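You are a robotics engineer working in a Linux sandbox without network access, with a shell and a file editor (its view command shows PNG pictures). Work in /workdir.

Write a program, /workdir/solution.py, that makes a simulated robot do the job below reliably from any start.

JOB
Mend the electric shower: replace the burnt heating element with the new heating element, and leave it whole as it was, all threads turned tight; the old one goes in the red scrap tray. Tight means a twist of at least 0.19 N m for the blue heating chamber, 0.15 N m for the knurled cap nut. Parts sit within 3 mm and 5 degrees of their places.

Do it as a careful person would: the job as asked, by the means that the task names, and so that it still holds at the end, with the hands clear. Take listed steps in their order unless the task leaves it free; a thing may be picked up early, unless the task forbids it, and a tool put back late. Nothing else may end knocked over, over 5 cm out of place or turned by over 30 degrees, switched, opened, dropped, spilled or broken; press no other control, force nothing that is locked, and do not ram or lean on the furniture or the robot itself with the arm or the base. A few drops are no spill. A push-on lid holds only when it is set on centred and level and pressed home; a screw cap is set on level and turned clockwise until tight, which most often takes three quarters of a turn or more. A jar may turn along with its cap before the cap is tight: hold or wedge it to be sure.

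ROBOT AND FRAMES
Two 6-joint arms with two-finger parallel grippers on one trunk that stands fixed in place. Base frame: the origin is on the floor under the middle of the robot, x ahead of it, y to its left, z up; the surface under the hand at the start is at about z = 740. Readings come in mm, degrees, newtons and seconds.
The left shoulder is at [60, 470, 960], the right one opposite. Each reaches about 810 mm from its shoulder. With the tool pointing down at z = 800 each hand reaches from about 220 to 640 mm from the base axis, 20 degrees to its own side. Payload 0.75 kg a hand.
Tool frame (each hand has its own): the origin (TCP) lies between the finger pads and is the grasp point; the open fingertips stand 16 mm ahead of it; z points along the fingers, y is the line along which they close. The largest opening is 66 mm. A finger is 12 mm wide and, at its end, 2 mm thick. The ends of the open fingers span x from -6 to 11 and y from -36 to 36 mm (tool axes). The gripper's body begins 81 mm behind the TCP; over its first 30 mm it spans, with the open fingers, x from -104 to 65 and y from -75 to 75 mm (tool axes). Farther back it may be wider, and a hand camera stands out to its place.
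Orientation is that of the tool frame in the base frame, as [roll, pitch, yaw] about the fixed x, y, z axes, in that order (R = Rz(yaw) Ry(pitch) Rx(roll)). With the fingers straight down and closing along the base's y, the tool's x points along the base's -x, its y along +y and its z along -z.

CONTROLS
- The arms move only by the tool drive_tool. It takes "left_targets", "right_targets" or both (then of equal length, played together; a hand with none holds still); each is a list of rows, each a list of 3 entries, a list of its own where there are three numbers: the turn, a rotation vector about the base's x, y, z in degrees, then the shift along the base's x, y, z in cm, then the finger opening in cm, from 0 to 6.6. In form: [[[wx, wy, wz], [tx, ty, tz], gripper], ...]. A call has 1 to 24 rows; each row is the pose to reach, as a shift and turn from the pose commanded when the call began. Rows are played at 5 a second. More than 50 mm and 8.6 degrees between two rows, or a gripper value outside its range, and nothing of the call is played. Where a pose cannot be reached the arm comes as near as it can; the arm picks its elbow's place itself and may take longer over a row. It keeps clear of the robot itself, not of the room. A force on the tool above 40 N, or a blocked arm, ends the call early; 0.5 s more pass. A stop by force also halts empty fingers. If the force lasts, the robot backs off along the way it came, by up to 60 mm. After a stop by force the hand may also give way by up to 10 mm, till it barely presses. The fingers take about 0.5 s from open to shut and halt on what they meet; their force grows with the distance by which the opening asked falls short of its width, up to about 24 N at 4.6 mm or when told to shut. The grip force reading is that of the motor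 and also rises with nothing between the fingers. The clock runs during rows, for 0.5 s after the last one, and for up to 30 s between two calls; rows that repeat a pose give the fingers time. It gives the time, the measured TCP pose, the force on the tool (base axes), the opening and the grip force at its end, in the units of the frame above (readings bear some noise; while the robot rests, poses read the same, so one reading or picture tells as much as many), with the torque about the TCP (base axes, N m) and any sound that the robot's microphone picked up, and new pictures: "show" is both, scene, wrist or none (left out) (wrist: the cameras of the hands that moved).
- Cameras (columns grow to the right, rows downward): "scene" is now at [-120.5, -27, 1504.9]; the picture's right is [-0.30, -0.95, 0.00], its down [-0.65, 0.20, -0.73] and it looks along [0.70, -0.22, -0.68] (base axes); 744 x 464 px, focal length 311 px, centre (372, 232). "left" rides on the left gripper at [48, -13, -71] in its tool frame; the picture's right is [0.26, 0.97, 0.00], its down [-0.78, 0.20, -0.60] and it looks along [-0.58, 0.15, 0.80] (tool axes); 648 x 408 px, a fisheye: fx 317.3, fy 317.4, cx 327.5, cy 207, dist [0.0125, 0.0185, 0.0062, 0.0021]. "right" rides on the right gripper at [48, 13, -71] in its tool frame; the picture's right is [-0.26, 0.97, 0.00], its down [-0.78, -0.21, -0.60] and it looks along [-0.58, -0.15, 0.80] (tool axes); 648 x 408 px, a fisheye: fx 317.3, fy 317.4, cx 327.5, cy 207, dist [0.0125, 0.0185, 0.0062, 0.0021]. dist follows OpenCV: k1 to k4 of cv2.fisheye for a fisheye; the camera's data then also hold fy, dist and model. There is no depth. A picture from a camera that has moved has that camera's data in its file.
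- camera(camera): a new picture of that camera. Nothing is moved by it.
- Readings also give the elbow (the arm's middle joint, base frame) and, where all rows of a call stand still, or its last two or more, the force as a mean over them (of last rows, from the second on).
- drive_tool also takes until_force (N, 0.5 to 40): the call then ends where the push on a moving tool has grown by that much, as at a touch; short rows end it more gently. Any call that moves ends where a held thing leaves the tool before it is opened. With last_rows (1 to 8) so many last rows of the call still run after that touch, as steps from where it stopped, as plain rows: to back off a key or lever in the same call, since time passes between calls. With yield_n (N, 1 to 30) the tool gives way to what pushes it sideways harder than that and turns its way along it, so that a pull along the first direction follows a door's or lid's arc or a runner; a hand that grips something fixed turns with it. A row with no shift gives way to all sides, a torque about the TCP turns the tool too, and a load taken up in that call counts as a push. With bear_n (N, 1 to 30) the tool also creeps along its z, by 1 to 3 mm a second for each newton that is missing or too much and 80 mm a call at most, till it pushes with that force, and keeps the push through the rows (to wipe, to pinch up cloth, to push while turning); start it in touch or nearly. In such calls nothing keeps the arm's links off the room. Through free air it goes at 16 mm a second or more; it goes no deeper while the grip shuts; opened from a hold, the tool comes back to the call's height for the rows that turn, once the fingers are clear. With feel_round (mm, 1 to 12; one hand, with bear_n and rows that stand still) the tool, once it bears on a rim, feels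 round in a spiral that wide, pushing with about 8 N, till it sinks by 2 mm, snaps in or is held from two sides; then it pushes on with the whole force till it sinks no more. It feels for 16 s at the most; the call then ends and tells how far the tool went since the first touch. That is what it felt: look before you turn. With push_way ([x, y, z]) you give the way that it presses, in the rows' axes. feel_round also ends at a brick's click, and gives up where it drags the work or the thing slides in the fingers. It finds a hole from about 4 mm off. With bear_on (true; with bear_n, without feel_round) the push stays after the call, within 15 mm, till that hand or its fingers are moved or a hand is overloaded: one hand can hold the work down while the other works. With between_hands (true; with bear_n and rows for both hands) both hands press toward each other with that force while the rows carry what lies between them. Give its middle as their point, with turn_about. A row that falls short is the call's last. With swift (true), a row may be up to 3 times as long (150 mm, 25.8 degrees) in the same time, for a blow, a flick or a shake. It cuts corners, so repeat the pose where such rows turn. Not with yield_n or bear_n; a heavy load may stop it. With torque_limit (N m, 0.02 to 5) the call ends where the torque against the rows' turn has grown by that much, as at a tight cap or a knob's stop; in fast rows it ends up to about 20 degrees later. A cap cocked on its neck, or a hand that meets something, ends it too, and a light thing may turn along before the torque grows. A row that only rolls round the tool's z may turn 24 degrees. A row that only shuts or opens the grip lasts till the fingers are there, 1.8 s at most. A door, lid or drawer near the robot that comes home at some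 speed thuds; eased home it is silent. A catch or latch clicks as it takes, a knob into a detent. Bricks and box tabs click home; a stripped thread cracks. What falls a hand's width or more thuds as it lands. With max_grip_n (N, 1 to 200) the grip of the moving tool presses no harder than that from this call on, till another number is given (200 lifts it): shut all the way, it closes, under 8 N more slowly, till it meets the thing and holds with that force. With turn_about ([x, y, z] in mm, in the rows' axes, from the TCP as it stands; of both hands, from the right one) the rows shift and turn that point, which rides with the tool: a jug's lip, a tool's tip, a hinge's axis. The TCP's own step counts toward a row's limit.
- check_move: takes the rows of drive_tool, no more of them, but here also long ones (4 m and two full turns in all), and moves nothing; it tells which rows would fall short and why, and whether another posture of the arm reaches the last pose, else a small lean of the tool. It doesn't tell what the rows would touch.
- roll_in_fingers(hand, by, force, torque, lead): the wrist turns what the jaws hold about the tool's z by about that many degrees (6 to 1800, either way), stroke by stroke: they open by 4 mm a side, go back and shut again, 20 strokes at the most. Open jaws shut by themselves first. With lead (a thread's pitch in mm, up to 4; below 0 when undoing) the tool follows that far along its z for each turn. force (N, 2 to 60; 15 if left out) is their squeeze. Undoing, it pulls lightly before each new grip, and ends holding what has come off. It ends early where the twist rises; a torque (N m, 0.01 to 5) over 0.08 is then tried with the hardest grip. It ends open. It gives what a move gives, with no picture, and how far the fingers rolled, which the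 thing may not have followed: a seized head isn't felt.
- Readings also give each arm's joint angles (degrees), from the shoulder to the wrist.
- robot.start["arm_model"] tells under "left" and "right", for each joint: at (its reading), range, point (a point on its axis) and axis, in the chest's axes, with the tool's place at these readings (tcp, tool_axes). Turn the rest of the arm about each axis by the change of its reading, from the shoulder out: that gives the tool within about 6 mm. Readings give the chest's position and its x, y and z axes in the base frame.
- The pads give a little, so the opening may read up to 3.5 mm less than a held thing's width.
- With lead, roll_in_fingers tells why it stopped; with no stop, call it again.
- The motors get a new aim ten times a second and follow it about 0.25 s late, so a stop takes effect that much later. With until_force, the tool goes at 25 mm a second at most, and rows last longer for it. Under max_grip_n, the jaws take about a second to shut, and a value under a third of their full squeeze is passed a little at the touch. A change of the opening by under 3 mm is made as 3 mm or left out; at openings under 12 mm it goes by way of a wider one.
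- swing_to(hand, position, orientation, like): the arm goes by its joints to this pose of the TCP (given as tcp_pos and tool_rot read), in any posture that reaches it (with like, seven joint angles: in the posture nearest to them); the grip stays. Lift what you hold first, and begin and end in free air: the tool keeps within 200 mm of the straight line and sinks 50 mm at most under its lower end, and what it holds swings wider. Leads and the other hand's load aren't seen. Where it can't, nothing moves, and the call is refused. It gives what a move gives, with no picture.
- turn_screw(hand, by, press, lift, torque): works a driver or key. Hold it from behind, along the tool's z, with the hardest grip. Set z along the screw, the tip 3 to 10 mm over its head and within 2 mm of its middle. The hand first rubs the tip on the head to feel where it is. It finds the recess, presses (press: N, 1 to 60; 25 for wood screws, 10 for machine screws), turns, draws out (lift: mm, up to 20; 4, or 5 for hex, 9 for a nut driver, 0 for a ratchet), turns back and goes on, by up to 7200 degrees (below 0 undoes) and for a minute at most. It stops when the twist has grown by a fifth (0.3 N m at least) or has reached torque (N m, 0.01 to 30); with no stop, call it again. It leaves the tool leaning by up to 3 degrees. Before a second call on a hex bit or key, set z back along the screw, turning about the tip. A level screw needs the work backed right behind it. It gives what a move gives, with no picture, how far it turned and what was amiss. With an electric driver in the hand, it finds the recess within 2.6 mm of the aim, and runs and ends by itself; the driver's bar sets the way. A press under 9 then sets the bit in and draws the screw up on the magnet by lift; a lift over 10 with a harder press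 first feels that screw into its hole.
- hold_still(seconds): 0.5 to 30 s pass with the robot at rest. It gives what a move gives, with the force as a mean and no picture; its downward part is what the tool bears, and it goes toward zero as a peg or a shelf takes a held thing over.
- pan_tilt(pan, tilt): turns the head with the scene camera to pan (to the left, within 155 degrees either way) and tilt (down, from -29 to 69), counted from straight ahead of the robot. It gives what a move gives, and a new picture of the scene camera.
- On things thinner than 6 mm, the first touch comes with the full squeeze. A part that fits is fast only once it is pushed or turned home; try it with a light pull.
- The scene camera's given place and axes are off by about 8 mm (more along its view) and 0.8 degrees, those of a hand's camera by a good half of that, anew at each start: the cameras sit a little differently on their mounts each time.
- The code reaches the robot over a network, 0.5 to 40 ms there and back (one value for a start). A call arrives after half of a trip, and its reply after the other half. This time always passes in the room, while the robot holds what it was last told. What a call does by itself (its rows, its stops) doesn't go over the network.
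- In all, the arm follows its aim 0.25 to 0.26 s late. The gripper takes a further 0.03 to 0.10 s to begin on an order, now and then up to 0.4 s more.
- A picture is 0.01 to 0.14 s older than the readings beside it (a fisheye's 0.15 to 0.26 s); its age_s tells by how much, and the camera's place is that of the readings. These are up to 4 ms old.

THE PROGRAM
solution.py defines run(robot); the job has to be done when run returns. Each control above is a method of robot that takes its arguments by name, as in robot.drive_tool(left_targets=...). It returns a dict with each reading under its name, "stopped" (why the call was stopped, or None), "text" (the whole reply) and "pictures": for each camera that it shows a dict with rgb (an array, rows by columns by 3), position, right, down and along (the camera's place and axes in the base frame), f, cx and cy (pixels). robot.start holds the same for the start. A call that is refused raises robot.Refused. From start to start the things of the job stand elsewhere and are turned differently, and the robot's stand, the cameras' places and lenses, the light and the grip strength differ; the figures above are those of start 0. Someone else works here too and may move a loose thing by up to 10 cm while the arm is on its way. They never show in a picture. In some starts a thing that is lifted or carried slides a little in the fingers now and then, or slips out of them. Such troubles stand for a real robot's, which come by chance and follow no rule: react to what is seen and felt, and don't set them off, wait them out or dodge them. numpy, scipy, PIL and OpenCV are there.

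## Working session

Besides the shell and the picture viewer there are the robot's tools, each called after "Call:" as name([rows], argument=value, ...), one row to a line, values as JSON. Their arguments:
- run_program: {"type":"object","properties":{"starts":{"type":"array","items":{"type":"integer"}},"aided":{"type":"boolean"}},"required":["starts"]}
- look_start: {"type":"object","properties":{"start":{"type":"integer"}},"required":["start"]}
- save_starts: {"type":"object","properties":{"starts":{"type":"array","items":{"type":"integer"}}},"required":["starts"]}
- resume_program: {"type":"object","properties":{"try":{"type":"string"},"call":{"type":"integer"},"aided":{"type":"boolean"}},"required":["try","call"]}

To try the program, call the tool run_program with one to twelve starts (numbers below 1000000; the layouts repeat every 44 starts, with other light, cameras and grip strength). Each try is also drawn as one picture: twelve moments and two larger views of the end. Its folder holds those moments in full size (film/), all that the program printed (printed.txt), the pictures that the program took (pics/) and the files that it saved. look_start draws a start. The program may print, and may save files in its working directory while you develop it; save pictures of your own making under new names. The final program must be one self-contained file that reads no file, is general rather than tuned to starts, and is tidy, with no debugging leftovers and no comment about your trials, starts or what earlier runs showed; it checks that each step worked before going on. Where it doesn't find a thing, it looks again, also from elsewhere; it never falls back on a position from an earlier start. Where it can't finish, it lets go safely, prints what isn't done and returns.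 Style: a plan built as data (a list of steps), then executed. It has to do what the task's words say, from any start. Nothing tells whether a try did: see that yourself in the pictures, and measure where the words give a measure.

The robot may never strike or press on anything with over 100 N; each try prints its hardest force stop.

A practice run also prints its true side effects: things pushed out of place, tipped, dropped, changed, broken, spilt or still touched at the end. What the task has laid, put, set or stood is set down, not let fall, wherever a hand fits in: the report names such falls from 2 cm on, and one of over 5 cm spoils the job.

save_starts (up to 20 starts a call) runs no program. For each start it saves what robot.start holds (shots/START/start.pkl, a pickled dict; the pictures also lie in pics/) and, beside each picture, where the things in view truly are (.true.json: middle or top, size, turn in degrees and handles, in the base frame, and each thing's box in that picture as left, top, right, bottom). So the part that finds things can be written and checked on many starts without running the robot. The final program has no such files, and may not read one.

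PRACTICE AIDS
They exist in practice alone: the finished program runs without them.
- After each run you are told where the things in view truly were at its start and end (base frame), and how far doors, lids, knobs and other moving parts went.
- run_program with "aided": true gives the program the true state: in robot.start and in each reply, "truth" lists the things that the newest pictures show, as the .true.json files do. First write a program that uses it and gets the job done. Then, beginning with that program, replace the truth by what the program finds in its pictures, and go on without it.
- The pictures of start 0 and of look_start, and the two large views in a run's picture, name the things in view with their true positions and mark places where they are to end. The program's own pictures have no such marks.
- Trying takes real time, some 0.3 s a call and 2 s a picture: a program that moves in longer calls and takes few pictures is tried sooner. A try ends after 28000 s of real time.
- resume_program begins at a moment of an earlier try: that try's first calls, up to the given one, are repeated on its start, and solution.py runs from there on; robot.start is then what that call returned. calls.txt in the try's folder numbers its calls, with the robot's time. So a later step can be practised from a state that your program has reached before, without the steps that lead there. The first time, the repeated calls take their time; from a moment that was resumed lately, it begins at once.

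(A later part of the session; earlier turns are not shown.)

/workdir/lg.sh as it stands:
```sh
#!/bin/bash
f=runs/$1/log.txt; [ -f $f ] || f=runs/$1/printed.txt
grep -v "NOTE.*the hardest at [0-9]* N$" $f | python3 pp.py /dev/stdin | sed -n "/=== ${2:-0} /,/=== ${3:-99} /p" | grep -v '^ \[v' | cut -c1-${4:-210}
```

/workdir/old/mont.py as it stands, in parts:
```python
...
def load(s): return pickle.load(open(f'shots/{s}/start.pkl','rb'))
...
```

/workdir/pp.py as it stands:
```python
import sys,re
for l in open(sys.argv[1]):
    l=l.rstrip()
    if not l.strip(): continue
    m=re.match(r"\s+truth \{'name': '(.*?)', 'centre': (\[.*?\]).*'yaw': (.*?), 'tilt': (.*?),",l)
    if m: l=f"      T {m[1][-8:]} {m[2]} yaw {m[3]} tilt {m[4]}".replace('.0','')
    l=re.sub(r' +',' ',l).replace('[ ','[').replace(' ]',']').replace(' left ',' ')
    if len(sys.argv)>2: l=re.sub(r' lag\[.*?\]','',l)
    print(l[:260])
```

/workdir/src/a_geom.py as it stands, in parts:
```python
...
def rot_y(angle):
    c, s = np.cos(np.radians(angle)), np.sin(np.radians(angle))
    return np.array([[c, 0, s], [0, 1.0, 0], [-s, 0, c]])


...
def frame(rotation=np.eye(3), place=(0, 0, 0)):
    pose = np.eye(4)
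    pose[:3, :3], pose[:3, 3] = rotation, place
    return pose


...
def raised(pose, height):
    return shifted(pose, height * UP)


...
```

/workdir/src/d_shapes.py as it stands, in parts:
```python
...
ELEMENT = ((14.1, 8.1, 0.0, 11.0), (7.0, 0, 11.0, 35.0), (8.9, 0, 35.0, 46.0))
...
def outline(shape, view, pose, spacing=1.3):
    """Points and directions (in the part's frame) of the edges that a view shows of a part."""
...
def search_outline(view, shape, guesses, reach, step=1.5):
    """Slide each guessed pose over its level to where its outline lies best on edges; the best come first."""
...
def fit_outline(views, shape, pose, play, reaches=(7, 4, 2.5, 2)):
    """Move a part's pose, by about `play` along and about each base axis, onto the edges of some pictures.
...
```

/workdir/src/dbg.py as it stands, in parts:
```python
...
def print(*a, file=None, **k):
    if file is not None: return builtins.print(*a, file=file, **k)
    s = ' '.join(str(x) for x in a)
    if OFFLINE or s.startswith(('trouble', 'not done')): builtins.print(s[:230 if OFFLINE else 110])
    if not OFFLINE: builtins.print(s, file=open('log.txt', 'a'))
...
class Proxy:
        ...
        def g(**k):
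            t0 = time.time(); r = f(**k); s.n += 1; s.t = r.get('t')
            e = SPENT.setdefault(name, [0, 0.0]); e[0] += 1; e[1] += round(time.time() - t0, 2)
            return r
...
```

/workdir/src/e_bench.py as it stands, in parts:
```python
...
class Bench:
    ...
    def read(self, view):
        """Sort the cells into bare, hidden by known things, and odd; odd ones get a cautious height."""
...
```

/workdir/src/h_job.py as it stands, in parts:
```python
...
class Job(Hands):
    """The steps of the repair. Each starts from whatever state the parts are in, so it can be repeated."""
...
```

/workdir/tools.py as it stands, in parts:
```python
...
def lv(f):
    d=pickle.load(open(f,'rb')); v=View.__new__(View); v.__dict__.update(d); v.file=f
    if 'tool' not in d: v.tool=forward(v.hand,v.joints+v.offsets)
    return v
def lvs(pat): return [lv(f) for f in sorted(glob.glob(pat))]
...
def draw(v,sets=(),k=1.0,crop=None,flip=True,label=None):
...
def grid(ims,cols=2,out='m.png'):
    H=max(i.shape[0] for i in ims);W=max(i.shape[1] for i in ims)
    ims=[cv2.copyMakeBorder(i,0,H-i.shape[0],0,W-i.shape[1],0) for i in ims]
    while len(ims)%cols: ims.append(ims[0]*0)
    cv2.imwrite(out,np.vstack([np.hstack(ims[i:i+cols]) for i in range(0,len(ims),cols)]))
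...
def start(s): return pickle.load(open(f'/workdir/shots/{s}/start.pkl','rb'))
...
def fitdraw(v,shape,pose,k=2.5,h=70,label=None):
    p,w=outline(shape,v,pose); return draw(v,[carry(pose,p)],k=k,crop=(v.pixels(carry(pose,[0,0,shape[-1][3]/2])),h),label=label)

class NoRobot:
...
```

```bash
cd /workdir && cat > t21.py <<'E'
import pickle, numpy as np
from numpy.linalg import norm
RED=np.array([1,-1.7,.7])
rows=pickle.load(open('feat.pkl','rb'))
def ev(name,f):
    m=[];tc=[]
    for n,places,tone,ro,rb,am,top,d,true in rows:
        c=f(tone,ro,rb,am,top,d); m.append(c[~true].min()-c[true].min()); tc.append(c[true].min())
    o=np.argsort(m); print(name,[(rows[i][0][9:],round(m[i],2)) for i in o[:6]],'max true cost',round(max(tc),2))
for T in ([.25,.35,.35],[.12,.2,.23]):
  T=np.array(T)
  ev('old',lambda t,ro,rb,am,top,d: norm(t-T,axis=1)+4*abs((t-T)@RED)+d/500-rb)
  for k in (1,2,3):
    ev(f'ro{k}',lambda t,ro,rb,am,top,d: norm(t-T,axis=1)+4*abs((t-T)@RED)+d/500+k*ro)
    ev(f'ro{k}+am',lambda t,ro,rb,am,top,d: norm(t-T,axis=1)+4*abs((t-T)@RED)+d/500+k*ro+1-am)
E
python3 t21.py
```

```text
old [('57', np.float64(-0.21)), ('15', np.float64(-0.07)), ('20', np.float64(-0.02)), ('28', np.float64(0.0)), ('78', np.float64(0.02)), ('16', np.float64(0.04))] max true cost 0.37
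ro1 [('54', np.float64(-0.11)), ('28', np.float64(-0.09)), ('15', np.float64(-0.08)), ('78', np.float64(-0.04)), ('31', np.float64(-0.0)), ('30', np.float64(0.01))] max true cost 1.12
ro1+am [('28', np.float64(-0.44)), ('15', np.float64(-0.24)), ('30', np.float64(-0.23)), ('19', np.float64(-0.22)), ('78', np.float64(-0.22)), ('44', np.float64(-0.19))] max true cost 1.48
ro2 [('54', np.float64(-0.1)), ('53', np.float64(0.28)), ('28', np.float64(0.3)), ('30', np.float64(0.37)), ('78', np.float64(0.38)), ('15', np.float64(0.39))] max true cost 1.21
ro2+am [('28', np.float64(-0.06)), ('19', np.float64(0.12)), ('30', np.float64(0.12)), ('78', np.float64(0.2)), ('26', np.float64(0.21)), ('15', np.float64(0.23))] max true cost 1.57
ro3 [('54', np.float64(-0.09)), ('53', np.float64(0.29)), ('78', np.float64(0.42)), ('10', np.float64(0.43)), ('42', np.float64(0.51)), ('28', np.float64(0.68))] max true cost 1.3
ro3+am [('28', np.float64(0.33)), ('19', np.float64(0.46)), ('30', np.float64(0.48)), ('26', np.float64(0.5)), ('78', np.float64(0.6)), ('54', np.float64(0.61))] max true cost 1.66
old [('57', np.float64(0.12)), ('54', np.float64(0.13)), ('19', np.float64(0.17)), ('78', np.float64(0.24)), ('41', np.float64(0.26)), ('16', np.float64(0.26))] max true cost -0.03
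ro1 [('54', np.float64(-0.1)), ('19', np.float64(-0.09)), ('10', np.float64(0.0)), ('53', np.float64(0.11)), ('78', np.float64(0.21)), ('0', np.float64(0.22))] max true cost 0.81
ro1+am [('19', np.float64(-0.42)), ('0', np.float64(-0.12)), ('0', np.float64(-0.12)), ('28', np.float64(-0.1)), ('22', np.float64(-0.05)), ('44', np.float64(-0.0))] max true cost 1.16
ro2 [('54', np.float64(-0.09)), ('10', np.float64(-0.01)), ('53', np.float64(0.11)), ('19', np.float64(0.25)), ('22', np.float64(0.37)), ('78', np.float64(0.49))] max true cost 0.85
ro2+am [('19', np.float64(-0.08)), ('28', np.float64(0.28)), ('0', np.float64(0.34)), ('22', np.float64(0.36)), ('0', np.float64(0.36)), ('78', np.float64(0.43))] max true cost 1.2
ro3 [('54', np.float64(-0.08)), ('10', np.float64(-0.02)), ('53', np.float64(0.12)), ('22', np.float64(0.34)), ('78', np.float64(0.42)), ('19', np.float64(0.43))] max true cost 0.91
ro3+am [('19', np.float64(0.26)), ('10', np.float64(0.53)), ('54', np.float64(0.62)), ('28', np.float64(0.67)), ('53', np.float64(0.71)), ('26', np.float64(0.73))] max true cost 1.29
```

```bash
cd /workdir && ./lg.sh 027_start101 9 10 200 | head -70; grep -n "hold changed" runs/027_*/log.txt | wc -l
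```

```text
=== 9 plug in the new element: call 270 t=None cpu=25
 sight new element [(0.79, 1.0), (0.76, 1.0), (0.73, 1.0)] p[385.88 141.63 741.55] z[0. 0. 1.] yaw98.2
 gripped [-0.91 1.52 -0.49] t=447.8 p[383.1 142.95 784.07] tilt[-0.69 -0.1] F[0.5 0.4 -0.4] T[-0.02 0. 0.04] w16.4
 sight new element [(0.45, 1.0)] p[365.37 -10.27 826.87] z[0.02 0.03 1.] yaw87.9
 sight new element [(0.55, 0.89), (0.53, 1.0), (0.53, 1.0), (0.52, 1.0), (0.5, 0.99)] p[344.21 -8.42 834.7] z[0.45 -0.02 0.89] yaw87.2
 hold changed by [-22.39 0.97 7.07 0.78 26.49 -1.47]
 over [368.13 -10.37 828.74] t=464.7 p[368.55 -10.72 840.88] tilt[24.95 -0.49] F[0.8 -3.1 -2.1] T[0.04 0. 0.04] w16.6
 on 828.7 t=466.1 p[366.98 -11.76 838.71] tilt[25.43 -0.62] F[-0.9 -0.3 6.7] T[0.1 0.05 0.09] w16.6
 sight new element [(0.51, 1.0)] p[365.61 -11.68 797.77] z[-0. 0. 1.] yaw88.8
 sight new element [(0.6, 0.98), (0.57, 0.98), (0.54, 0.98), (0.47, 0.96), (0.36, 0.92)] p[361.37 -11. 800.37] z[0.19 0.01 0.98] yaw89.4
 hold changed by [-4.23 0.96 2.4 -0.42 11.36 0.54]
 NOTE 472.0 the tool went since the first touch: [-7.5, 1.4, -4.2]
 felt t=472.0 p[359.6 -10.18 834.25] tilt[25.53 -0.61] F[-2.7 2.1 8.1] T[0.02 -0.07 0.04] w16.6
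 sight new element [(0.61, 0.98)] p[366.54 -3.78 808.56] z[0.19 0.01 0.98] yaw91.1
 hold changed by [0.8 -0.6 -0.04 -0.43 -1.25 0.95]
 over [364.7 -11.41 826.62] t=484.1 p[364.41 -11.03 837.74] tilt[33.9 -0.33] F[0.1 -1. 4.] T[0.02 -0.02 0.06] w16.6
 on 826.6 t=485.2 p[365.25 -11.65 838.01] tilt[33.9 -0.25] F[-5.8 10. 8.5] T[0.17 0. 0.02] w16.6
 sight new element [(0.52, 1.0)] p[367.16 -10.72 799.4] z[-0.01 0. 1.] yaw88.9
 sight new element [(0.6, 1.0), (0.52, 1.0), (0.5, 0.99), (0.4, 0.95), (0.35, 0.99)] p[367.51 -9.65 802.24] z[-0.01 -0.01 1.] yaw89.2
 hold changed by [0.43 0.85 2.9 0.35 -0.41 0.36]
 NOTE 503.1 the tool went since the first touch: [13.2, 2.2, -0.4]
 felt t=503.1 p[378.31 -9.67 837.68] tilt[34.79 -1.3] F[0.3 -0.7 12.8] T[0.22 -0.04 0.08] w16.6
 sight new element [(0.61, 1.0)] p[359.09 -5.56 799.44] z[0.02 -0.01 1.] yaw90.0
 hold changed by [-0.18 -0.47 0.12 -0.48 0.03 0.19]
 over [364.65 -11.86 823.61] t=514.8 p[365.23 -11.56 835.41] tilt[33.3 -0.95] F[-3.2 5.3 10.7] T[0.16 -0.05 0.05] w16.6
 on 823.6 t=516.1 p[365.21 -11.74 835.52] tilt[33.32 -0.81] F[-5.2 9. 9.3] T[0.1 0.03 0.02] w16.6
 sight new element [(0.55, 1.0)] p[368.14 -10.81 799.47] z[-0.01 0.02 1.] yaw90.2
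 sight new element [(0.69, 0.99), (0.55, 1.0), (0.5, 0.99), (0.31, 0.93), (0.27, 0.91)] p[371.8 -14.44 787.19] z[-0.11 0.02 0.99] yaw89.1
 hold changed by [4.89 -3.83 -12.7 -0.6 -6.18 -0.07]
 pressed False t=524.0 p[347.52 -10.83 810.21] tilt[32.91 0.47] F[-8.3 3. 33.1] T[-0.61 0.8 0.2] w16.0
 sight new element [(0.31, 1.0)] p[365.95 -10.77 787.85] z[0.01 0.01 1.] yaw88.4
 seated? None
 sight new element [(0.35, 1.0), (0.31, 1.0), (0.29, 1.0), (0.29, 1.0)] p[364.1 -5.96 793.42] z[0.03 0.04 1.] yaw89.6
 seated?? None
done: plug in the new element
=== 10 screw on the heating chamber: call 346 t=None cpu=28
152
```

```bash
cd /workdir && for f in runs/02[2-7]_*/log.txt; do python3 - $f <<'E'
import sys,re
L=open(sys.argv[1]).read().split('\n'); v=None; step=0; prev=[]
for l in L:
    if l.startswith('==='): step=int(l.split()[1])
    m=re.match(r'\s+\[v(\d+)\]',l)
    if m: v=m.group(1); prev=[]
    if 'sight' in l: prev.append(l)
    if 'hold changed' in l:
        x=[float(a) for a in re.findall(r'-?\d+\.?\d*(?:e[-+]\d+)?',l)]
        if (x[0]**2+x[1]**2+x[2]**2)**.5>3.5 or (x[3]**2+x[4]**2+x[5]**2)**.5>6:
            print(sys.argv[1][5:-8].replace('_start','/'),step,'v'+v,prev[0].split()[2][:5],[re.search(r'\[\((\d\.\d+)',p).group(1) if '[(' in p else '' for p in prev],[round(a) for a in x])
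E
done
```

```text
022/5 3 v020 eleme ['0.34', '0.67'] [0, 1, -6, -12, 7, 2]
025/17 3 v020 eleme ['0.36', '0.67'] [1, 2, -3, -5, -1, -2]
025/18 8 v033 eleme ['0.25', '0.69'] [0, 2, 4, 1, 0, 0]
025/29 3 v035 eleme ['0.25', '0.74'] [0, 1, -15, 19, 12, 0]
025/29 3 v041 eleme ['0.14', '0.86'] [12, 9, 4, 10, -14, 2]
025/29 11 v063 plate [''] [0, 0, -11, 0, 0, 0]
025/38 6 v026 chamb ['0.66'] [1, -3, -1, -3, -1, 0]
025/39 11 v062 plate [''] [1, -1, -6, 1, 1, 0]
025/40 11 v046 plate [''] [-2, 1, -5, 1, 1, 0]
025/42 3 v020 eleme ['0.6'] [0, 0, -4, 1, -5, -1]
025/42 5 v025 plate [''] [0, 1, -6, 2, 1, 0]
025/42 11 v041 plate [''] [5, -3, 3, 0, 0, 0]
027/101 5 v030 plate [''] [0, 0, -10, 0, 0, 0]
027/101 9 v040 eleme ['0.45', '0.55'] [-22, 1, 7, 1, 26, -1]
027/101 9 v041 eleme ['0.51', '0.6'] [-4, 1, 2, 0, 11, 1]
027/101 9 v045 eleme ['0.55', '0.69'] [5, -4, -13, -1, -6, 0]
027/101 10 v050 chamb ['0.12', '0.77'] [-5, 14, 4, 19, 7, 1]
027/101 10 v055 chamb ['0.15', '0.73'] [-3, 13, 2, 20, 5, 0]
027/101 10 v060 chamb ['0.16', '0.79'] [-5, 14, 4, 22, 6, 0]
027/101 10 v065 chamb ['0.17', '0.8'] [-5, 14, 3, 19, 7, 1]
027/101 10 v070 chamb ['0.16', '0.8'] [-4, 14, 2, 20, 6, 0]
027/101 10 v071 chamb ['0.32', '0.81'] [1, -4, 1, -7, -1, 0]
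027/101 10 v075 chamb ['0.23', '0.77'] [-5, 12, 2, 17, 7, 1]
027/101 10 v082 chamb ['0.2', '0.83'] [-5, 13, 2, 20, 7, 1]
027/101 10 v084 chamb ['0.51', '0.83'] [5, 2, -3, 2, -5, 0]
027/101 10 v088 chamb ['0.55', '0.7'] [0, 0, -6, -2, -1, 0]
027/101 10 v089 chamb ['0.21', '0.8'] [-4, 14, 3, 19, 5, 0]
027/101 10 v090 chamb ['0.44', '0.81'] [2, -4, 0, -5, -1, 0]
027/54 6 v039 chamb ['0.4', '0.74'] [0, -3, -7, -5, 2, 0]
027/54 8 v044 eleme ['0.75'] [-1, 0, 0, -1, -1, -9]
027/64 10 v042 chamb ['0.42', '0.76'] [2, -2, -16, 1, -1, -3]
```

```bash
cd /workdir && cat > t22.py <<'E'
from tools import *
job=Job(NoRobot(start(0)))
ims=[]
for r,n in [('027_start101',40),('027_start101',41),('027_start101',45),('022_start5',20),('025_start17',20),('025_start18',33),('025_start29',35),('025_start29',41)]:
    v=lv(glob.glob(f'runs/{r}/v{n:03d}_*.pkl')[0]); part=job.new; T=v.tool; hold=v.hold
    q,p=fit_outline([v],ELEMENT,T@hold,[2,2,2,3,3,4]); n0=len(outline(ELEMENT,v,p)[0])
    pads = np.array([2.5, 0, 7])
    slid = [raised(T @ frame(rot_y(angle), pads - rot_y(angle) @ pads) @ hold, -drop) for drop in (0, -3, 3, 6, 9, 12) for angle in range(-24, 25, 6)]
    fits=[]
    for tilt in sorted({round(g[2, 2], 1) for g in slid}):
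        alike = [g for g in slid if round(g[2, 2], 1) == tilt]
        fits+=[fit_outline([v],ELEMENT,g,[2,2,2,3,3,4]) for g in search_outline(v,ELEMENT,alike,6,1.5)[:4]]
    fits.sort(key=lambda f:-f[0])
    print(r,n,'direct',round(q,2),n0,[(round(f[0],2),len(outline(ELEMENT,v,f[1])[0])) for f in fits[:4]])
    ims+=[fitdraw(v,ELEMENT,p,k=1.3,h=110,label=f'{r[4:]} {n} {q:.2f}'),fitdraw(v,ELEMENT,fits[0][1],k=1.3,h=110,label=f'{fits[0][0]:.2f}')]
grid(ims,4)
E
python3 t22.py
```

```text
027_start101 40 direct 0.45 161 [(0.55, 76), (0.53, 162), (0.53, 152), (0.52, 151)]
027_start101 41 direct 0.51 70 [(0.6, 57), (0.57, 58), (0.54, 59), (0.47, 75)]
027_start101 45 direct 0.55 37 [(0.69, 42), (0.55, 37), (0.5, 30), (0.31, 97)]
022_start5 20 direct 0.34 126 [(0.67, 117), (0.66, 110), (0.66, 117), (0.63, 125)]
025_start17 20 direct 0.36 209 [(0.67, 264), (0.64, 230), (0.63, 238), (0.58, 265)]
025_start18 33 direct 0.25 202 [(0.69, 200), (0.63, 202), (0.62, 159), (0.56, 166)]
025_start29 35 direct 0.25 142 [(0.74, 140), (0.72, 143), (0.72, 140), (0.71, 139)]
025_start29 41 direct 0.14 87 [(0.86, 72), (0.74, 70), (0.47, 79), (0.46, 78)]
```

View /workdir/m.png

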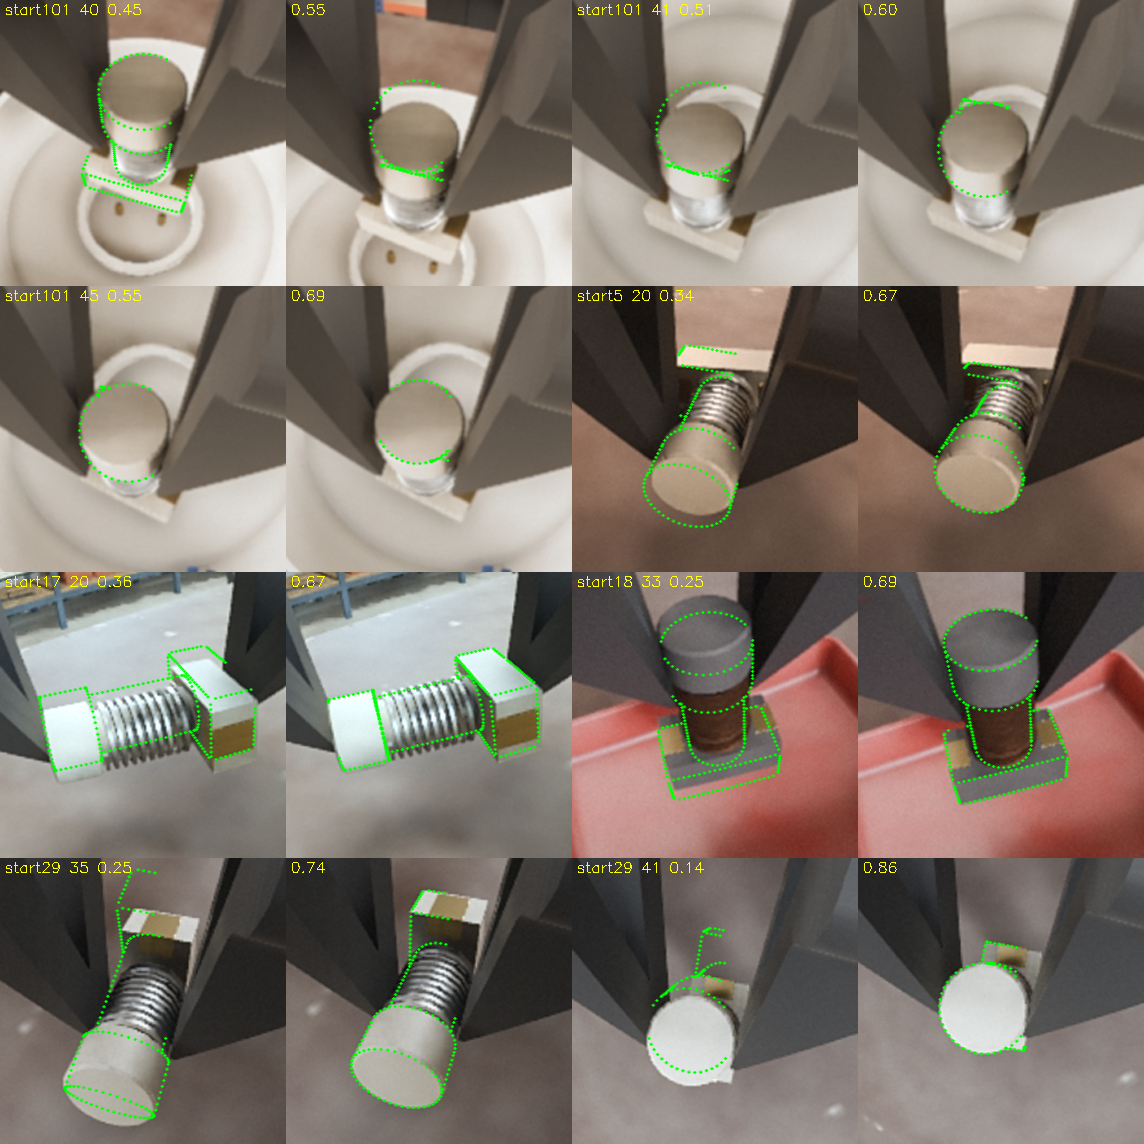

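```bash
cd /workdir && cat > t23.py <<'E'
import sys,re,glob,collections
import numpy as np
D=collections.defaultdict(list); S=collections.defaultdict(list)
for f in sorted(glob.glob(sys.argv[1]+'/log.txt')):
    if '027_start101' in f: continue
    L=open(f).read().split('\n'); step=0; prev=[]
    for l in L:
        if l.startswith('==='): step=int(l.split()[1])
        if re.match(r'\s+\[v(\d+)\]',l): prev=[]
        if 'sight' in l: prev.append(l)
        q=[float(re.search(r'\[\((\d\.\d+)',p).group(1)) for p in prev if '[(' in p]
        if 'hold changed' in l and q:
            x=np.array([float(a) for a in re.findall(r'-?\d+\.?\d*(?:e[-+]\d+)?',l)])
            D[step].append((q[0],np.linalg.norm(x[:2]),abs(x[2]),np.linalg.norm(x[3:5]),abs(x[5])))
        if 'seated? ' in l: S[step].append((q[0] if q else 9,'None' in l))
for k,v in sorted(D.items()):
    v=np.array(v); print(k,len(v),'q',np.sort(v[:,0])[:8],'med',np.median(v[:,0]),'chg90',np.percentile(v[:,1:],90,axis=0).round(1))
for k,v in sorted(S.items()):
    v=np.array(v); print('seat',k,len(v),np.sort(v[:,0])[:10],'med',np.median(v[:,0]),'none',v[:,1].sum())
E
python3 t23.py 'runs/02[3-7]_*'; grep -h "pressed" runs/02[3-7]_*/log.txt | awk '{print $2}' | sort | uniq -c; grep -h "seated??" runs/02[3-7]_*/log.txt
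```

```text
3 100 q [0.14 0.25 0.31 0.36 0.46 0.53 0.54 0.55] med 0.715 chg90 [1.6 1.7 2.9 1.4]
4 23 q [0.76 0.78 0.79 0.79 0.8  0.8  0.82 0.84] med 0.86 chg90 [0.6 0.7 0.9 0. ]
6 23 q [0.4  0.43 0.58 0.62 0.63 0.64 0.66 0.67] med 0.7 chg90 [2.  0.8 3.2 0. ]
8 28 q [0.25 0.55 0.57 0.65 0.66 0.68 0.68 0.68] med 0.71 chg90 [1.2 0.8 1.2 1.2]
9 24 q [0.62 0.64 0.65 0.65 0.65 0.65 0.66 0.66] med 0.6799999999999999 chg90 [1.3 0.7 1.1 0.8]
10 21 q [0.42 0.42 0.58 0.62 0.63 0.64 0.69 0.69] med 0.72 chg90 [1.7 0.9 1.4 0. ]
12 19 q [0.72 0.74 0.8  0.8  0.8  0.82 0.82 0.84] med 0.86 chg90 [1.1 0.8 1.  0. ]
seat 9 20 [0.66 0.67 0.68 0.68 0.7  0.73 0.74 0.75 0.75 0.75] med 0.755 none 0.0
seat 10 19 [0.7  0.72 0.75 0.76 0.76 0.77 0.77 0.77 0.79 0.8 ] med 0.8 none 0.0
seat 11 19 [9 9 9 9 9 9 9 9 9 9] med 9.0 none 0
seat 12 19 [0.64 0.72 0.74 0.78 0.8  0.82 0.84 0.86 0.86 0.88] med 0.88 none 0.0
      1 False
     20 True
   seated?? None
```

```bash
cd /workdir && ./lg.sh 027_start101 3 4 200 | head -70; cat t16.py; cat tr.sh
```

```text
=== 3 stand the new element ready: call 57 t=None cpu=3
tray 0.91 [312. -178.] 115.0
patches [(array([260., 42.]), -0.1, array([-0.11, -0.1 , -0.05])), (array([494., 172.]), 0.16, array([-0.13, -0.11, -0.07])), (array([552., -208.]), 0.2, array([-0.05, -0.03, 0.02]))]
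 sight new element [(0.61, 0.02), (0.6, 0.02), (0.56, -0.11), (0.52, -0.11), (0.51, 0.02)] p[262.46 63.11 749.32] z[-0.39 -0.92 0.02] yaw-23.0
 choose new element 100.8 ('left', 25, 'p[251.18 36.55 759.05] z[-0.2 -0.46 -0.87] yaw67.0', 36.0)
 sight new element [(0.74, 0.01), (0.73, 0.01), (0.62, 0.02)] p[262.68 63.12 748.91] z[-0.36 -0.93 0.01] yaw-21.3
trouble (stand the new element ready): the fingers did not get down beside the new element
tray 0.91 [312. -178.] 115.0
patches [(array([642., 752.]), 1.94, array([-0.19, -0.16, -0.09])), (array([728., 788.]), 2.5, array([-0.43, -0.39, -0.31])), (array([816., 838.]), 2.54, array([-0.34, -0.34, -0.34]))]
tray 0.92 [312. -178.] 115.0
patches [(array([644., 754.]), 1.99, array([-0.23, -0.19, -0.12])), (array([732., 790.]), 2.51, array([-0.44, -0.4 , -0.32])), (array([816., 838.]), 2.55, array([-0.35, -0.34, -0.34]))]
 sight new element [(0.65, 0.02), (0.63, 0.02), (0.57, -0.11), (0.56, -0.11), (0.53, -0.11)] p[262.07 63.43 748.9] z[-0.37 -0.93 0.02] yaw-21.7
 choose new element 103.4 ('left', 25, 'p[251.41 36.62 758.62] z[-0.18 -0.46 -0.87] yaw68.3', 36.0)
 sight new element [(0.81, 0.01), (0.8, 0.02), (0.79, 0.02)] p[262.29 62.99 748.9] z[-0.37 -0.93 0.01] yaw-21.4
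 gripped [0.18 0.93 2.34] t=137.6 p[251.94 37.05 766.43] tilt[-10.62 -26.75] F[-0.5 1. -1.2] T[-0.07 -0.07 0.08] w16.0
 NOTE 141.5 stopped in row 5 (left hand): the held thing the tool; the commanded pose is now the measured one
trouble (stand the new element ready): the new element slipped from the fingers
tray 0.91 [312. -178.] 115.0
patches [(array([274., 72.]), -0.49, array([-0.1 , -0.09, -0.03])), (array([760., 802.]), 1.9, array([-0.05, -0.02, 0.04])), (array([672., 764.]), 1.94, array([0.08, 0.13, 0.21]))]
 sight new element [(0.78, 0.02), (0.74, 0.02), (0.73, 0.02), (0.51, 1.0), (0.43, -0.11)] p[260.16 56.22 749.92] z[0.51 0.86 0.02] yaw149.3
 choose new element 25.3 ('left', 0, 'p[283.12 94.82 758.68] z[-0.36 -0.61 -0.71] yaw59.3', 38.0)
 sight new element [(0.74, 0.03), (0.57, 0.03), (0.38, 0.03)] p[262.03 56.67 749.11] z[0.5 0.87 0.03] yaw150.1
 gripped [-0.27 -1.06 1.46] t=178.3 p[284.16 94.53 759.79] tilt[-20.26 -35.12] F[-0.8 0.1 -0.1] T[0.01 -0.03 0.06] w16.2
 sight new element [(0.67, 1.0)] p[384.77 146.19 771.1] z[0.01 -0. 1.] yaw100.6
 hold changed by [-0.34 0.38 -0.85 -0.02 0.5 0.57]
 set down [374.73 142.09 784.86] True t=191.4 p[375.75 140.21 785.96] tilt[39.63 6.19] F[-4. 5.4 10.7] T[0. 0.19 -0.03] w16.2
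done: stand the new element ready
=== 4 take off the cap nut: call 130 t=194.6 cpu=15
from tools import *
from collections import Counter
def why(job,arm,part,pose,g):
    tool=pose@g.tool
    js=[arm.solve(p) for p in (tool, shifted(tool,-HOVER*tool[:3,2]))]
    if any(j is None for j in js): return -99,'unreach'
    if any(strain(j)==np.inf for j in js): return -98,'strain '+str(js[0].round())
    pts,needs=arm.body(js[0],g.opening)
    r={t.name:(t.distance(pts)-needs).min() for t in job.bench.standing([part])}
    hh=job.bench.heights[cell_of(pts)]
    r['map']=(np.where(hh>0,0.7*(pts[:,2]-BENCH-hh),99)-needs).min()
    k=sorted(r,key=r.get)
    return r[k[0]],f'{k[0]} {r[k[0]]:.1f} {k[1]} {r[k[1]]:.1f} h{job.room(arm,js[0],g.opening,[part])[1]:.0f} j{js[0].round()}'
if __name__=='__main__':
  job=loadjob('runs/025_start13/state_04.pkl'); job.bench.read(job.bench.view); part=job.new
  for arm in job.arms:
    rows=[]
    for lean,roll,side,swing in product(range(-45,46,5),(0,180),range(-24,25,4),(0,-15,15,-30,30,90)):
        g=part.low_grip(0,27 if swing<90 else 23,30.0 if swing<90 else OPEN,16,lean,side,roll,swing)
        rows.append((*why(job,arm,part,part.pose,g),lean,roll,side,swing))
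    print(arm.hand,Counter(r[1].split()[0] for r in rows))
    for sw in (0,-15,15,-30,30,90):
        for r in sorted([r for r in rows if r[-1]==sw],reverse=True)[:3]: print('  ',r[1:])
#!/bin/bash
# tr.sh run from to [width]
awk -v a=$2 -v b=$3 '{t=substr($2,3)+0; if(t>=a&&t<=b)print}' runs/$1/trace.txt | sed -E "s/  */ /g; s/\[ /[/g; s/ \]/]/g; s/stops so far: [0-9]+, the hardest at [0-9]+ N( \| )?//; s/\((left|right) hand\): the //" | cut -c1-${4:-235}
```

```bash
cd /workdir && ./tr.sh 027_start101 108 123 250; ./tr.sh 027_start101 130 142 250; python3 - <<'E'
from tools import *
grid([draw(v,k=0.9) for v in lvs('runs/027_start101/v01[89]_s03.pkl')+lvs('runs/027_start101/v020_s03.pkl')[:0]],2)
E
```

```text
#77 t=109.5 l n24 p[361.72 341.99 1068.45] z[0.04 -0.17 -0.99] j[17.8 -9.4 99.6 6.3 84.4 -21.5] lag[-0.06 1.27 -0.28 0.22 0.07 -0.23] F[2.5 -0.6 1.1] T[-0.03 -0.05 -0.02] w48.1 
#78 t=112.0 l n10 p[319.15 467.66 1079.18] z[0. 0.01 -1.] j[0.8 -18.8 105.9 -2.6 92.4 -0.6] lag[0.94 0.77 0.27 -0.1 -0.32 0.95] F[2.9 -0.2 0.8] T[-0.05 -0.02 -0.01] w48.1 
#81 t=118.6 l n22 p[232.54 50.33 856.7] z[-0.01 -0. -1.] j[67.5 27.3 91.2 -1.9 61.1 45.1] lag[-0.46 0.44 -0.39 0.25 0.59 -0.57] F[0. -1. 1.1] T[0.08 -0.01 0.03] w48.1 
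#82 t=119.5 l n2 p[232.46 50.96 855.] z[-0. -0. -1.] j[67.5 27.4 91.5 -2. 60.7 45.] lag[0.05 1.06 0.62 -0.09 -0.31 -0.15] F[0.7 -2.6 -0.2] T[0.03 0.03 0.] w66.1 
#83 t=120.3 l n1 p[232.55 51.03 855.08] z[-0. -0. -1.] j[67.5 27.4 91.5 -2. 60.7 45.] lag[0.04 1.04 0.62 -0.1 -0.3 -0.15] F[1.1 -2. -1.1] T[-0.01 -0.01 0.04] w66.1 
#87 t=130.5 l n1 p[256.87 52.48 784.8] z[-0.18 -0.47 -0.87] j[54.2 31.1 108.6 47.8 32.9 -100.6] lag[0.18 0.31 -0.05 -0.15 0.3 0.18] F[0.3 0.3 0.8] T[0.02 -0.03 -0.01] w66.1 
#89 t=131.7 l n2 p[256.98 53.59 784.19] z[-0.19 -0.46 -0.87] j[54.2 31.2 108.6 47.2 33. -99.9] lag[-0. 1.07 0.28 -0.58 0.18 0.67] F[-0.4 0.7 -1.4] T[-0.02 -0.07 0.05] w36.0 
#90 t=133.0 l n4 p[250.23 33.86 769.37] z[-0.18 -0.47 -0.87] j[56.5 34.8 105.6 48.8 31.4 -98.7] lag[0.17 0.33 0.37 -0.24 0.41 0.7] F[-3.9 4.5 2.7] T[-0.31 -0.35 0.35] w36.0 
#91 t=133.9 l n2 p[251.35 36.22 768.25] z[-0.18 -0.47 -0.87] j[56.2 34.8 105.9 49.1 31.3 -100.6] lag[0.16 0.3 -0.01 0.04 0.35 -0.81] F[0.2 -0.2 0.8] T[0.01 0.02 -0.03] w36.0 
#92 t=135.7 l n6 p[252.5 35.81 764.09] z[-0.18 -0.47 -0.87] j[56.2 35.3 106. 50. 30.5 -101.7] lag[0.19 -0.93 0.91 -1.19 0.54 0.59] F[-15.3 21.9 19.6] T[-1.68 -2.72 1.7] w36.0 
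#93 t=136.6 l n2 p[251.7 37.46 765.83] z[-0.19 -0.46 -0.87] j[56.1 35. 106. 49.2 31.3 -100.2] lag[0.04 1.83 0.75 0.11 0.08 -0.33] F[-0.8 -0.7 -2.8] T[-0.01 -0.08 0.06] w36.0 
#94 t=137.6 l n2 p[251.94 37.05 766.43] z[-0.19 -0.47 -0.86] j[56. 35. 106. 49.6 31.3 -100.3] lag[-0.02 1.02 0.35 0.44 0.04 -0.12] F[-0.5 1. -1.2] T[-0.07 -0.07 0.08] w16.0 
#95 t=139.3 l n6 p[252.72 38.42 782.49] z[-0.18 -0.47 -0.87] j[56. 32.4 106.6 46.9 32.1 -97.1] lag[-0.02 1.56 0.4 0.14 -0.75 -0.15] F[0.6 -1.6 -3.3] T[-0.05 -0.03 0.07] w16.0 
#96 t=141.5 l n24 p[252.9 41.18 856.19] z[-0.19 -0.45 -0.87] j[55.8 22.9 104.8 35.7 41.1 -81.9] lag[0. 0. 0. 0. 0. 0.] F[0.4 -0.2 -1.9] T[-0.02 -0.01 0.05] w0.0 stopped in row 5 held thing left the tool; the commanded pose is now the measured one
```

View /workdir/m.png

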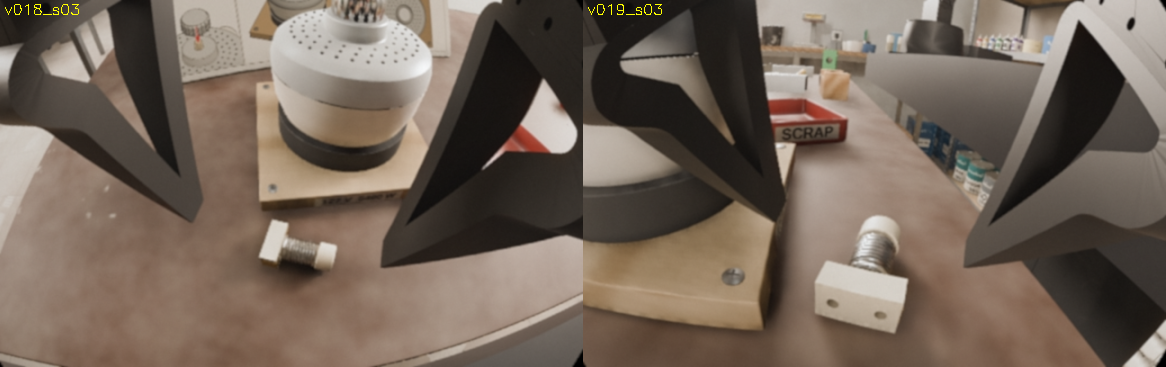

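```bash
cd /workdir && cat > t24.py <<'E'
import sys,re,glob
import numpy as np
num=lambda s:np.array([float(a) for a in re.findall(r'-?\d+\.?\d*(?:e[-+]\d+)?',s)])
out=[]
for f in sorted(glob.glob(sys.argv[1]+'/log.txt')):
    T=open(f.replace('log.txt','trace.txt')).read().split('\n'); ch=None
    for l in open(f):
        if 'choose' in l and "p[" in l: ch=l
        if 'gripped' in l and ch:
            p=num(re.search(r"p\[(.*?)\]",ch).group(1))
            if p[2]<768:
                t=re.search(r't=([\d.]+)',l).group(1); z=num(re.search(r" p\[(.*?)\]",l).group(1))[2]-num(re.search(r"gripped \[(.*?)\]",l).group(1))[2]
                i=[k for k,x in enumerate(T) if f' t={t} ' in x][0]
                c=[(num(re.search(r"F\[(.*?)\]",x).group(1)),num(re.search(r"T\[(.*?)\]",x).group(1))) for x in T[i-5:i]]
                F,Q=max(c,key=lambda c:c[0][2])
                out.append((round(z-p[2],1),f[5:8]+'/'+f.split('start')[1][:-8],round(np.linalg.norm(F)),round(1000*np.linalg.norm(Q)/np.linalg.norm(F))))
            ch=None
print(' '.join(f'{a}:{b}:F{c}:L{d}' for a,b,c,d in sorted(out)))
E
python3 t24.py 'runs/02[3-7]_*'
```

```text
-1.9:025/43:F17:L32 -1.4:023/16:F12:L24 -1.4:023/22:F14:L12 -1.3:025/39:F23:L27 -1.3:025/42:F9:L28 -1.2:025/29:F21:L22 -1.1:023/22:F25:L28 -1.1:023/23:F13:L20 -1.1:025/6:F14:L24 -1.0:025/29:F7:L18 -0.9:023/18:F13:L31 -0.9:023/19:F8:L29 -0.9:024/28:F4:L15 -0.9:027/44:F13:L17 -0.9:027/55:F8:L30 -0.8:023/19:F10:L21 -0.8:024/34:F15:L26 -0.8:024/36:F11:L32 -0.7:024/32:F6:L31 -0.7:024/35:F12:L33 -0.6:023/23:F8:L11 -0.6:027/78:F12:L11 -0.6:027/83:F18:L16 -0.6:027/94:F8:L37 -0.5:024/33:F12:L18 -0.4:023/15:F9:L23 -0.4:023/20:F11:L30 -0.4:024/31:F13:L33 -0.4:025/17:F22:L13 -0.4:027/101:F14:L17 -0.3:025/37:F20:L27 -0.2:023/18:F10:L28 -0.2:023/24:F12:L27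 -0.2:027/78:F16:L15 -0.1:024/29:F9:L23 -0.1:025/29:F3:L20 -0.1:025/29:F14:L12 -0.1:025/38:F3:L19 -0.1:027/50:F10:L37 -0.1:027/61:F13:L7 -0.0:025/18:F1:L127 0.1:023/12:F8:L9 0.1:023/21:F10:L19 0.1:023/21:F19:L27 0.1:025/29:F25:L26 0.2:024/34:F11:L14 0.2:025/29:F9:L22 0.2:025/38:F10:L25 0.2:027/53:F11:L29 0.2:027/78:F10:L33 0.3:023/17:F20:L36 0.3:023/22:F11:L24 0.3:024/25:F20:L7 0.3:025/18:F8:L29 0.4:024/27:F14:L24 0.4:024/34:F7:L40 0.4:025/29:F11:L13 0.5:027/94:F5:L28 0.6:025/41:F9:L5 0.6:027/54:F14:L12 0.7:024/28:F11:L5 0.8:023/16:F15:L6 0.8:024/25:F11:L14 0.8:027/53:F11:L29 0.8:027/64:F9:L32 0.9:023/24:F13:L8 0.9:024/26:F17:L17 0.9:025/37:F15:L8 0.9:025/43:F11:L30 0.9:027/61:F15:L6 1.0:023/12:F11:L17 1.0:023/15:F13:L26 1.0:024/36:F5:L28 1.0:025/17:F14:L36 1.0:025/17:F16:L12 1.0:025/40:F6:L35 1.0:025/40:F18:L14 1.0:027/83:F9:L18 1.1:023/14:F9:L22 1.1:023/17:F11:L16 1.1:023/17:F13:L20 1.1:024/29:F9:L25 1.1:024/35:F17:L10 1.1:025/29:F8:L9 1.1:025/29:F12:L6 1.1:027/54:F14:L15 1.2:024/30:F7:L38 1.2:025/42:F10:L16 1.3:024/26:F7:L27 1.3:024/31:F9:L25 1.3:025/6:F11:L30 1.3:027/50:F9:L20 1.4:025/40:F3:L20 1.5:023/21:F13:L7 1.6:025/39:F9:L28 1.6:025/41:F12:L23 1.7:024/33:F11:L2 1.8:024/32:F9:L20 2.1:027/44:F8:L11 2.2:023/19:F14:L20 2.2:025/43:F14:L3 2.2:027/55:F16:L14 2.3:024/30:F6:L32 2.8:023/14:F1:L34 3.0:024/27:F9:L20 5.5:027/101:F33:L109
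```

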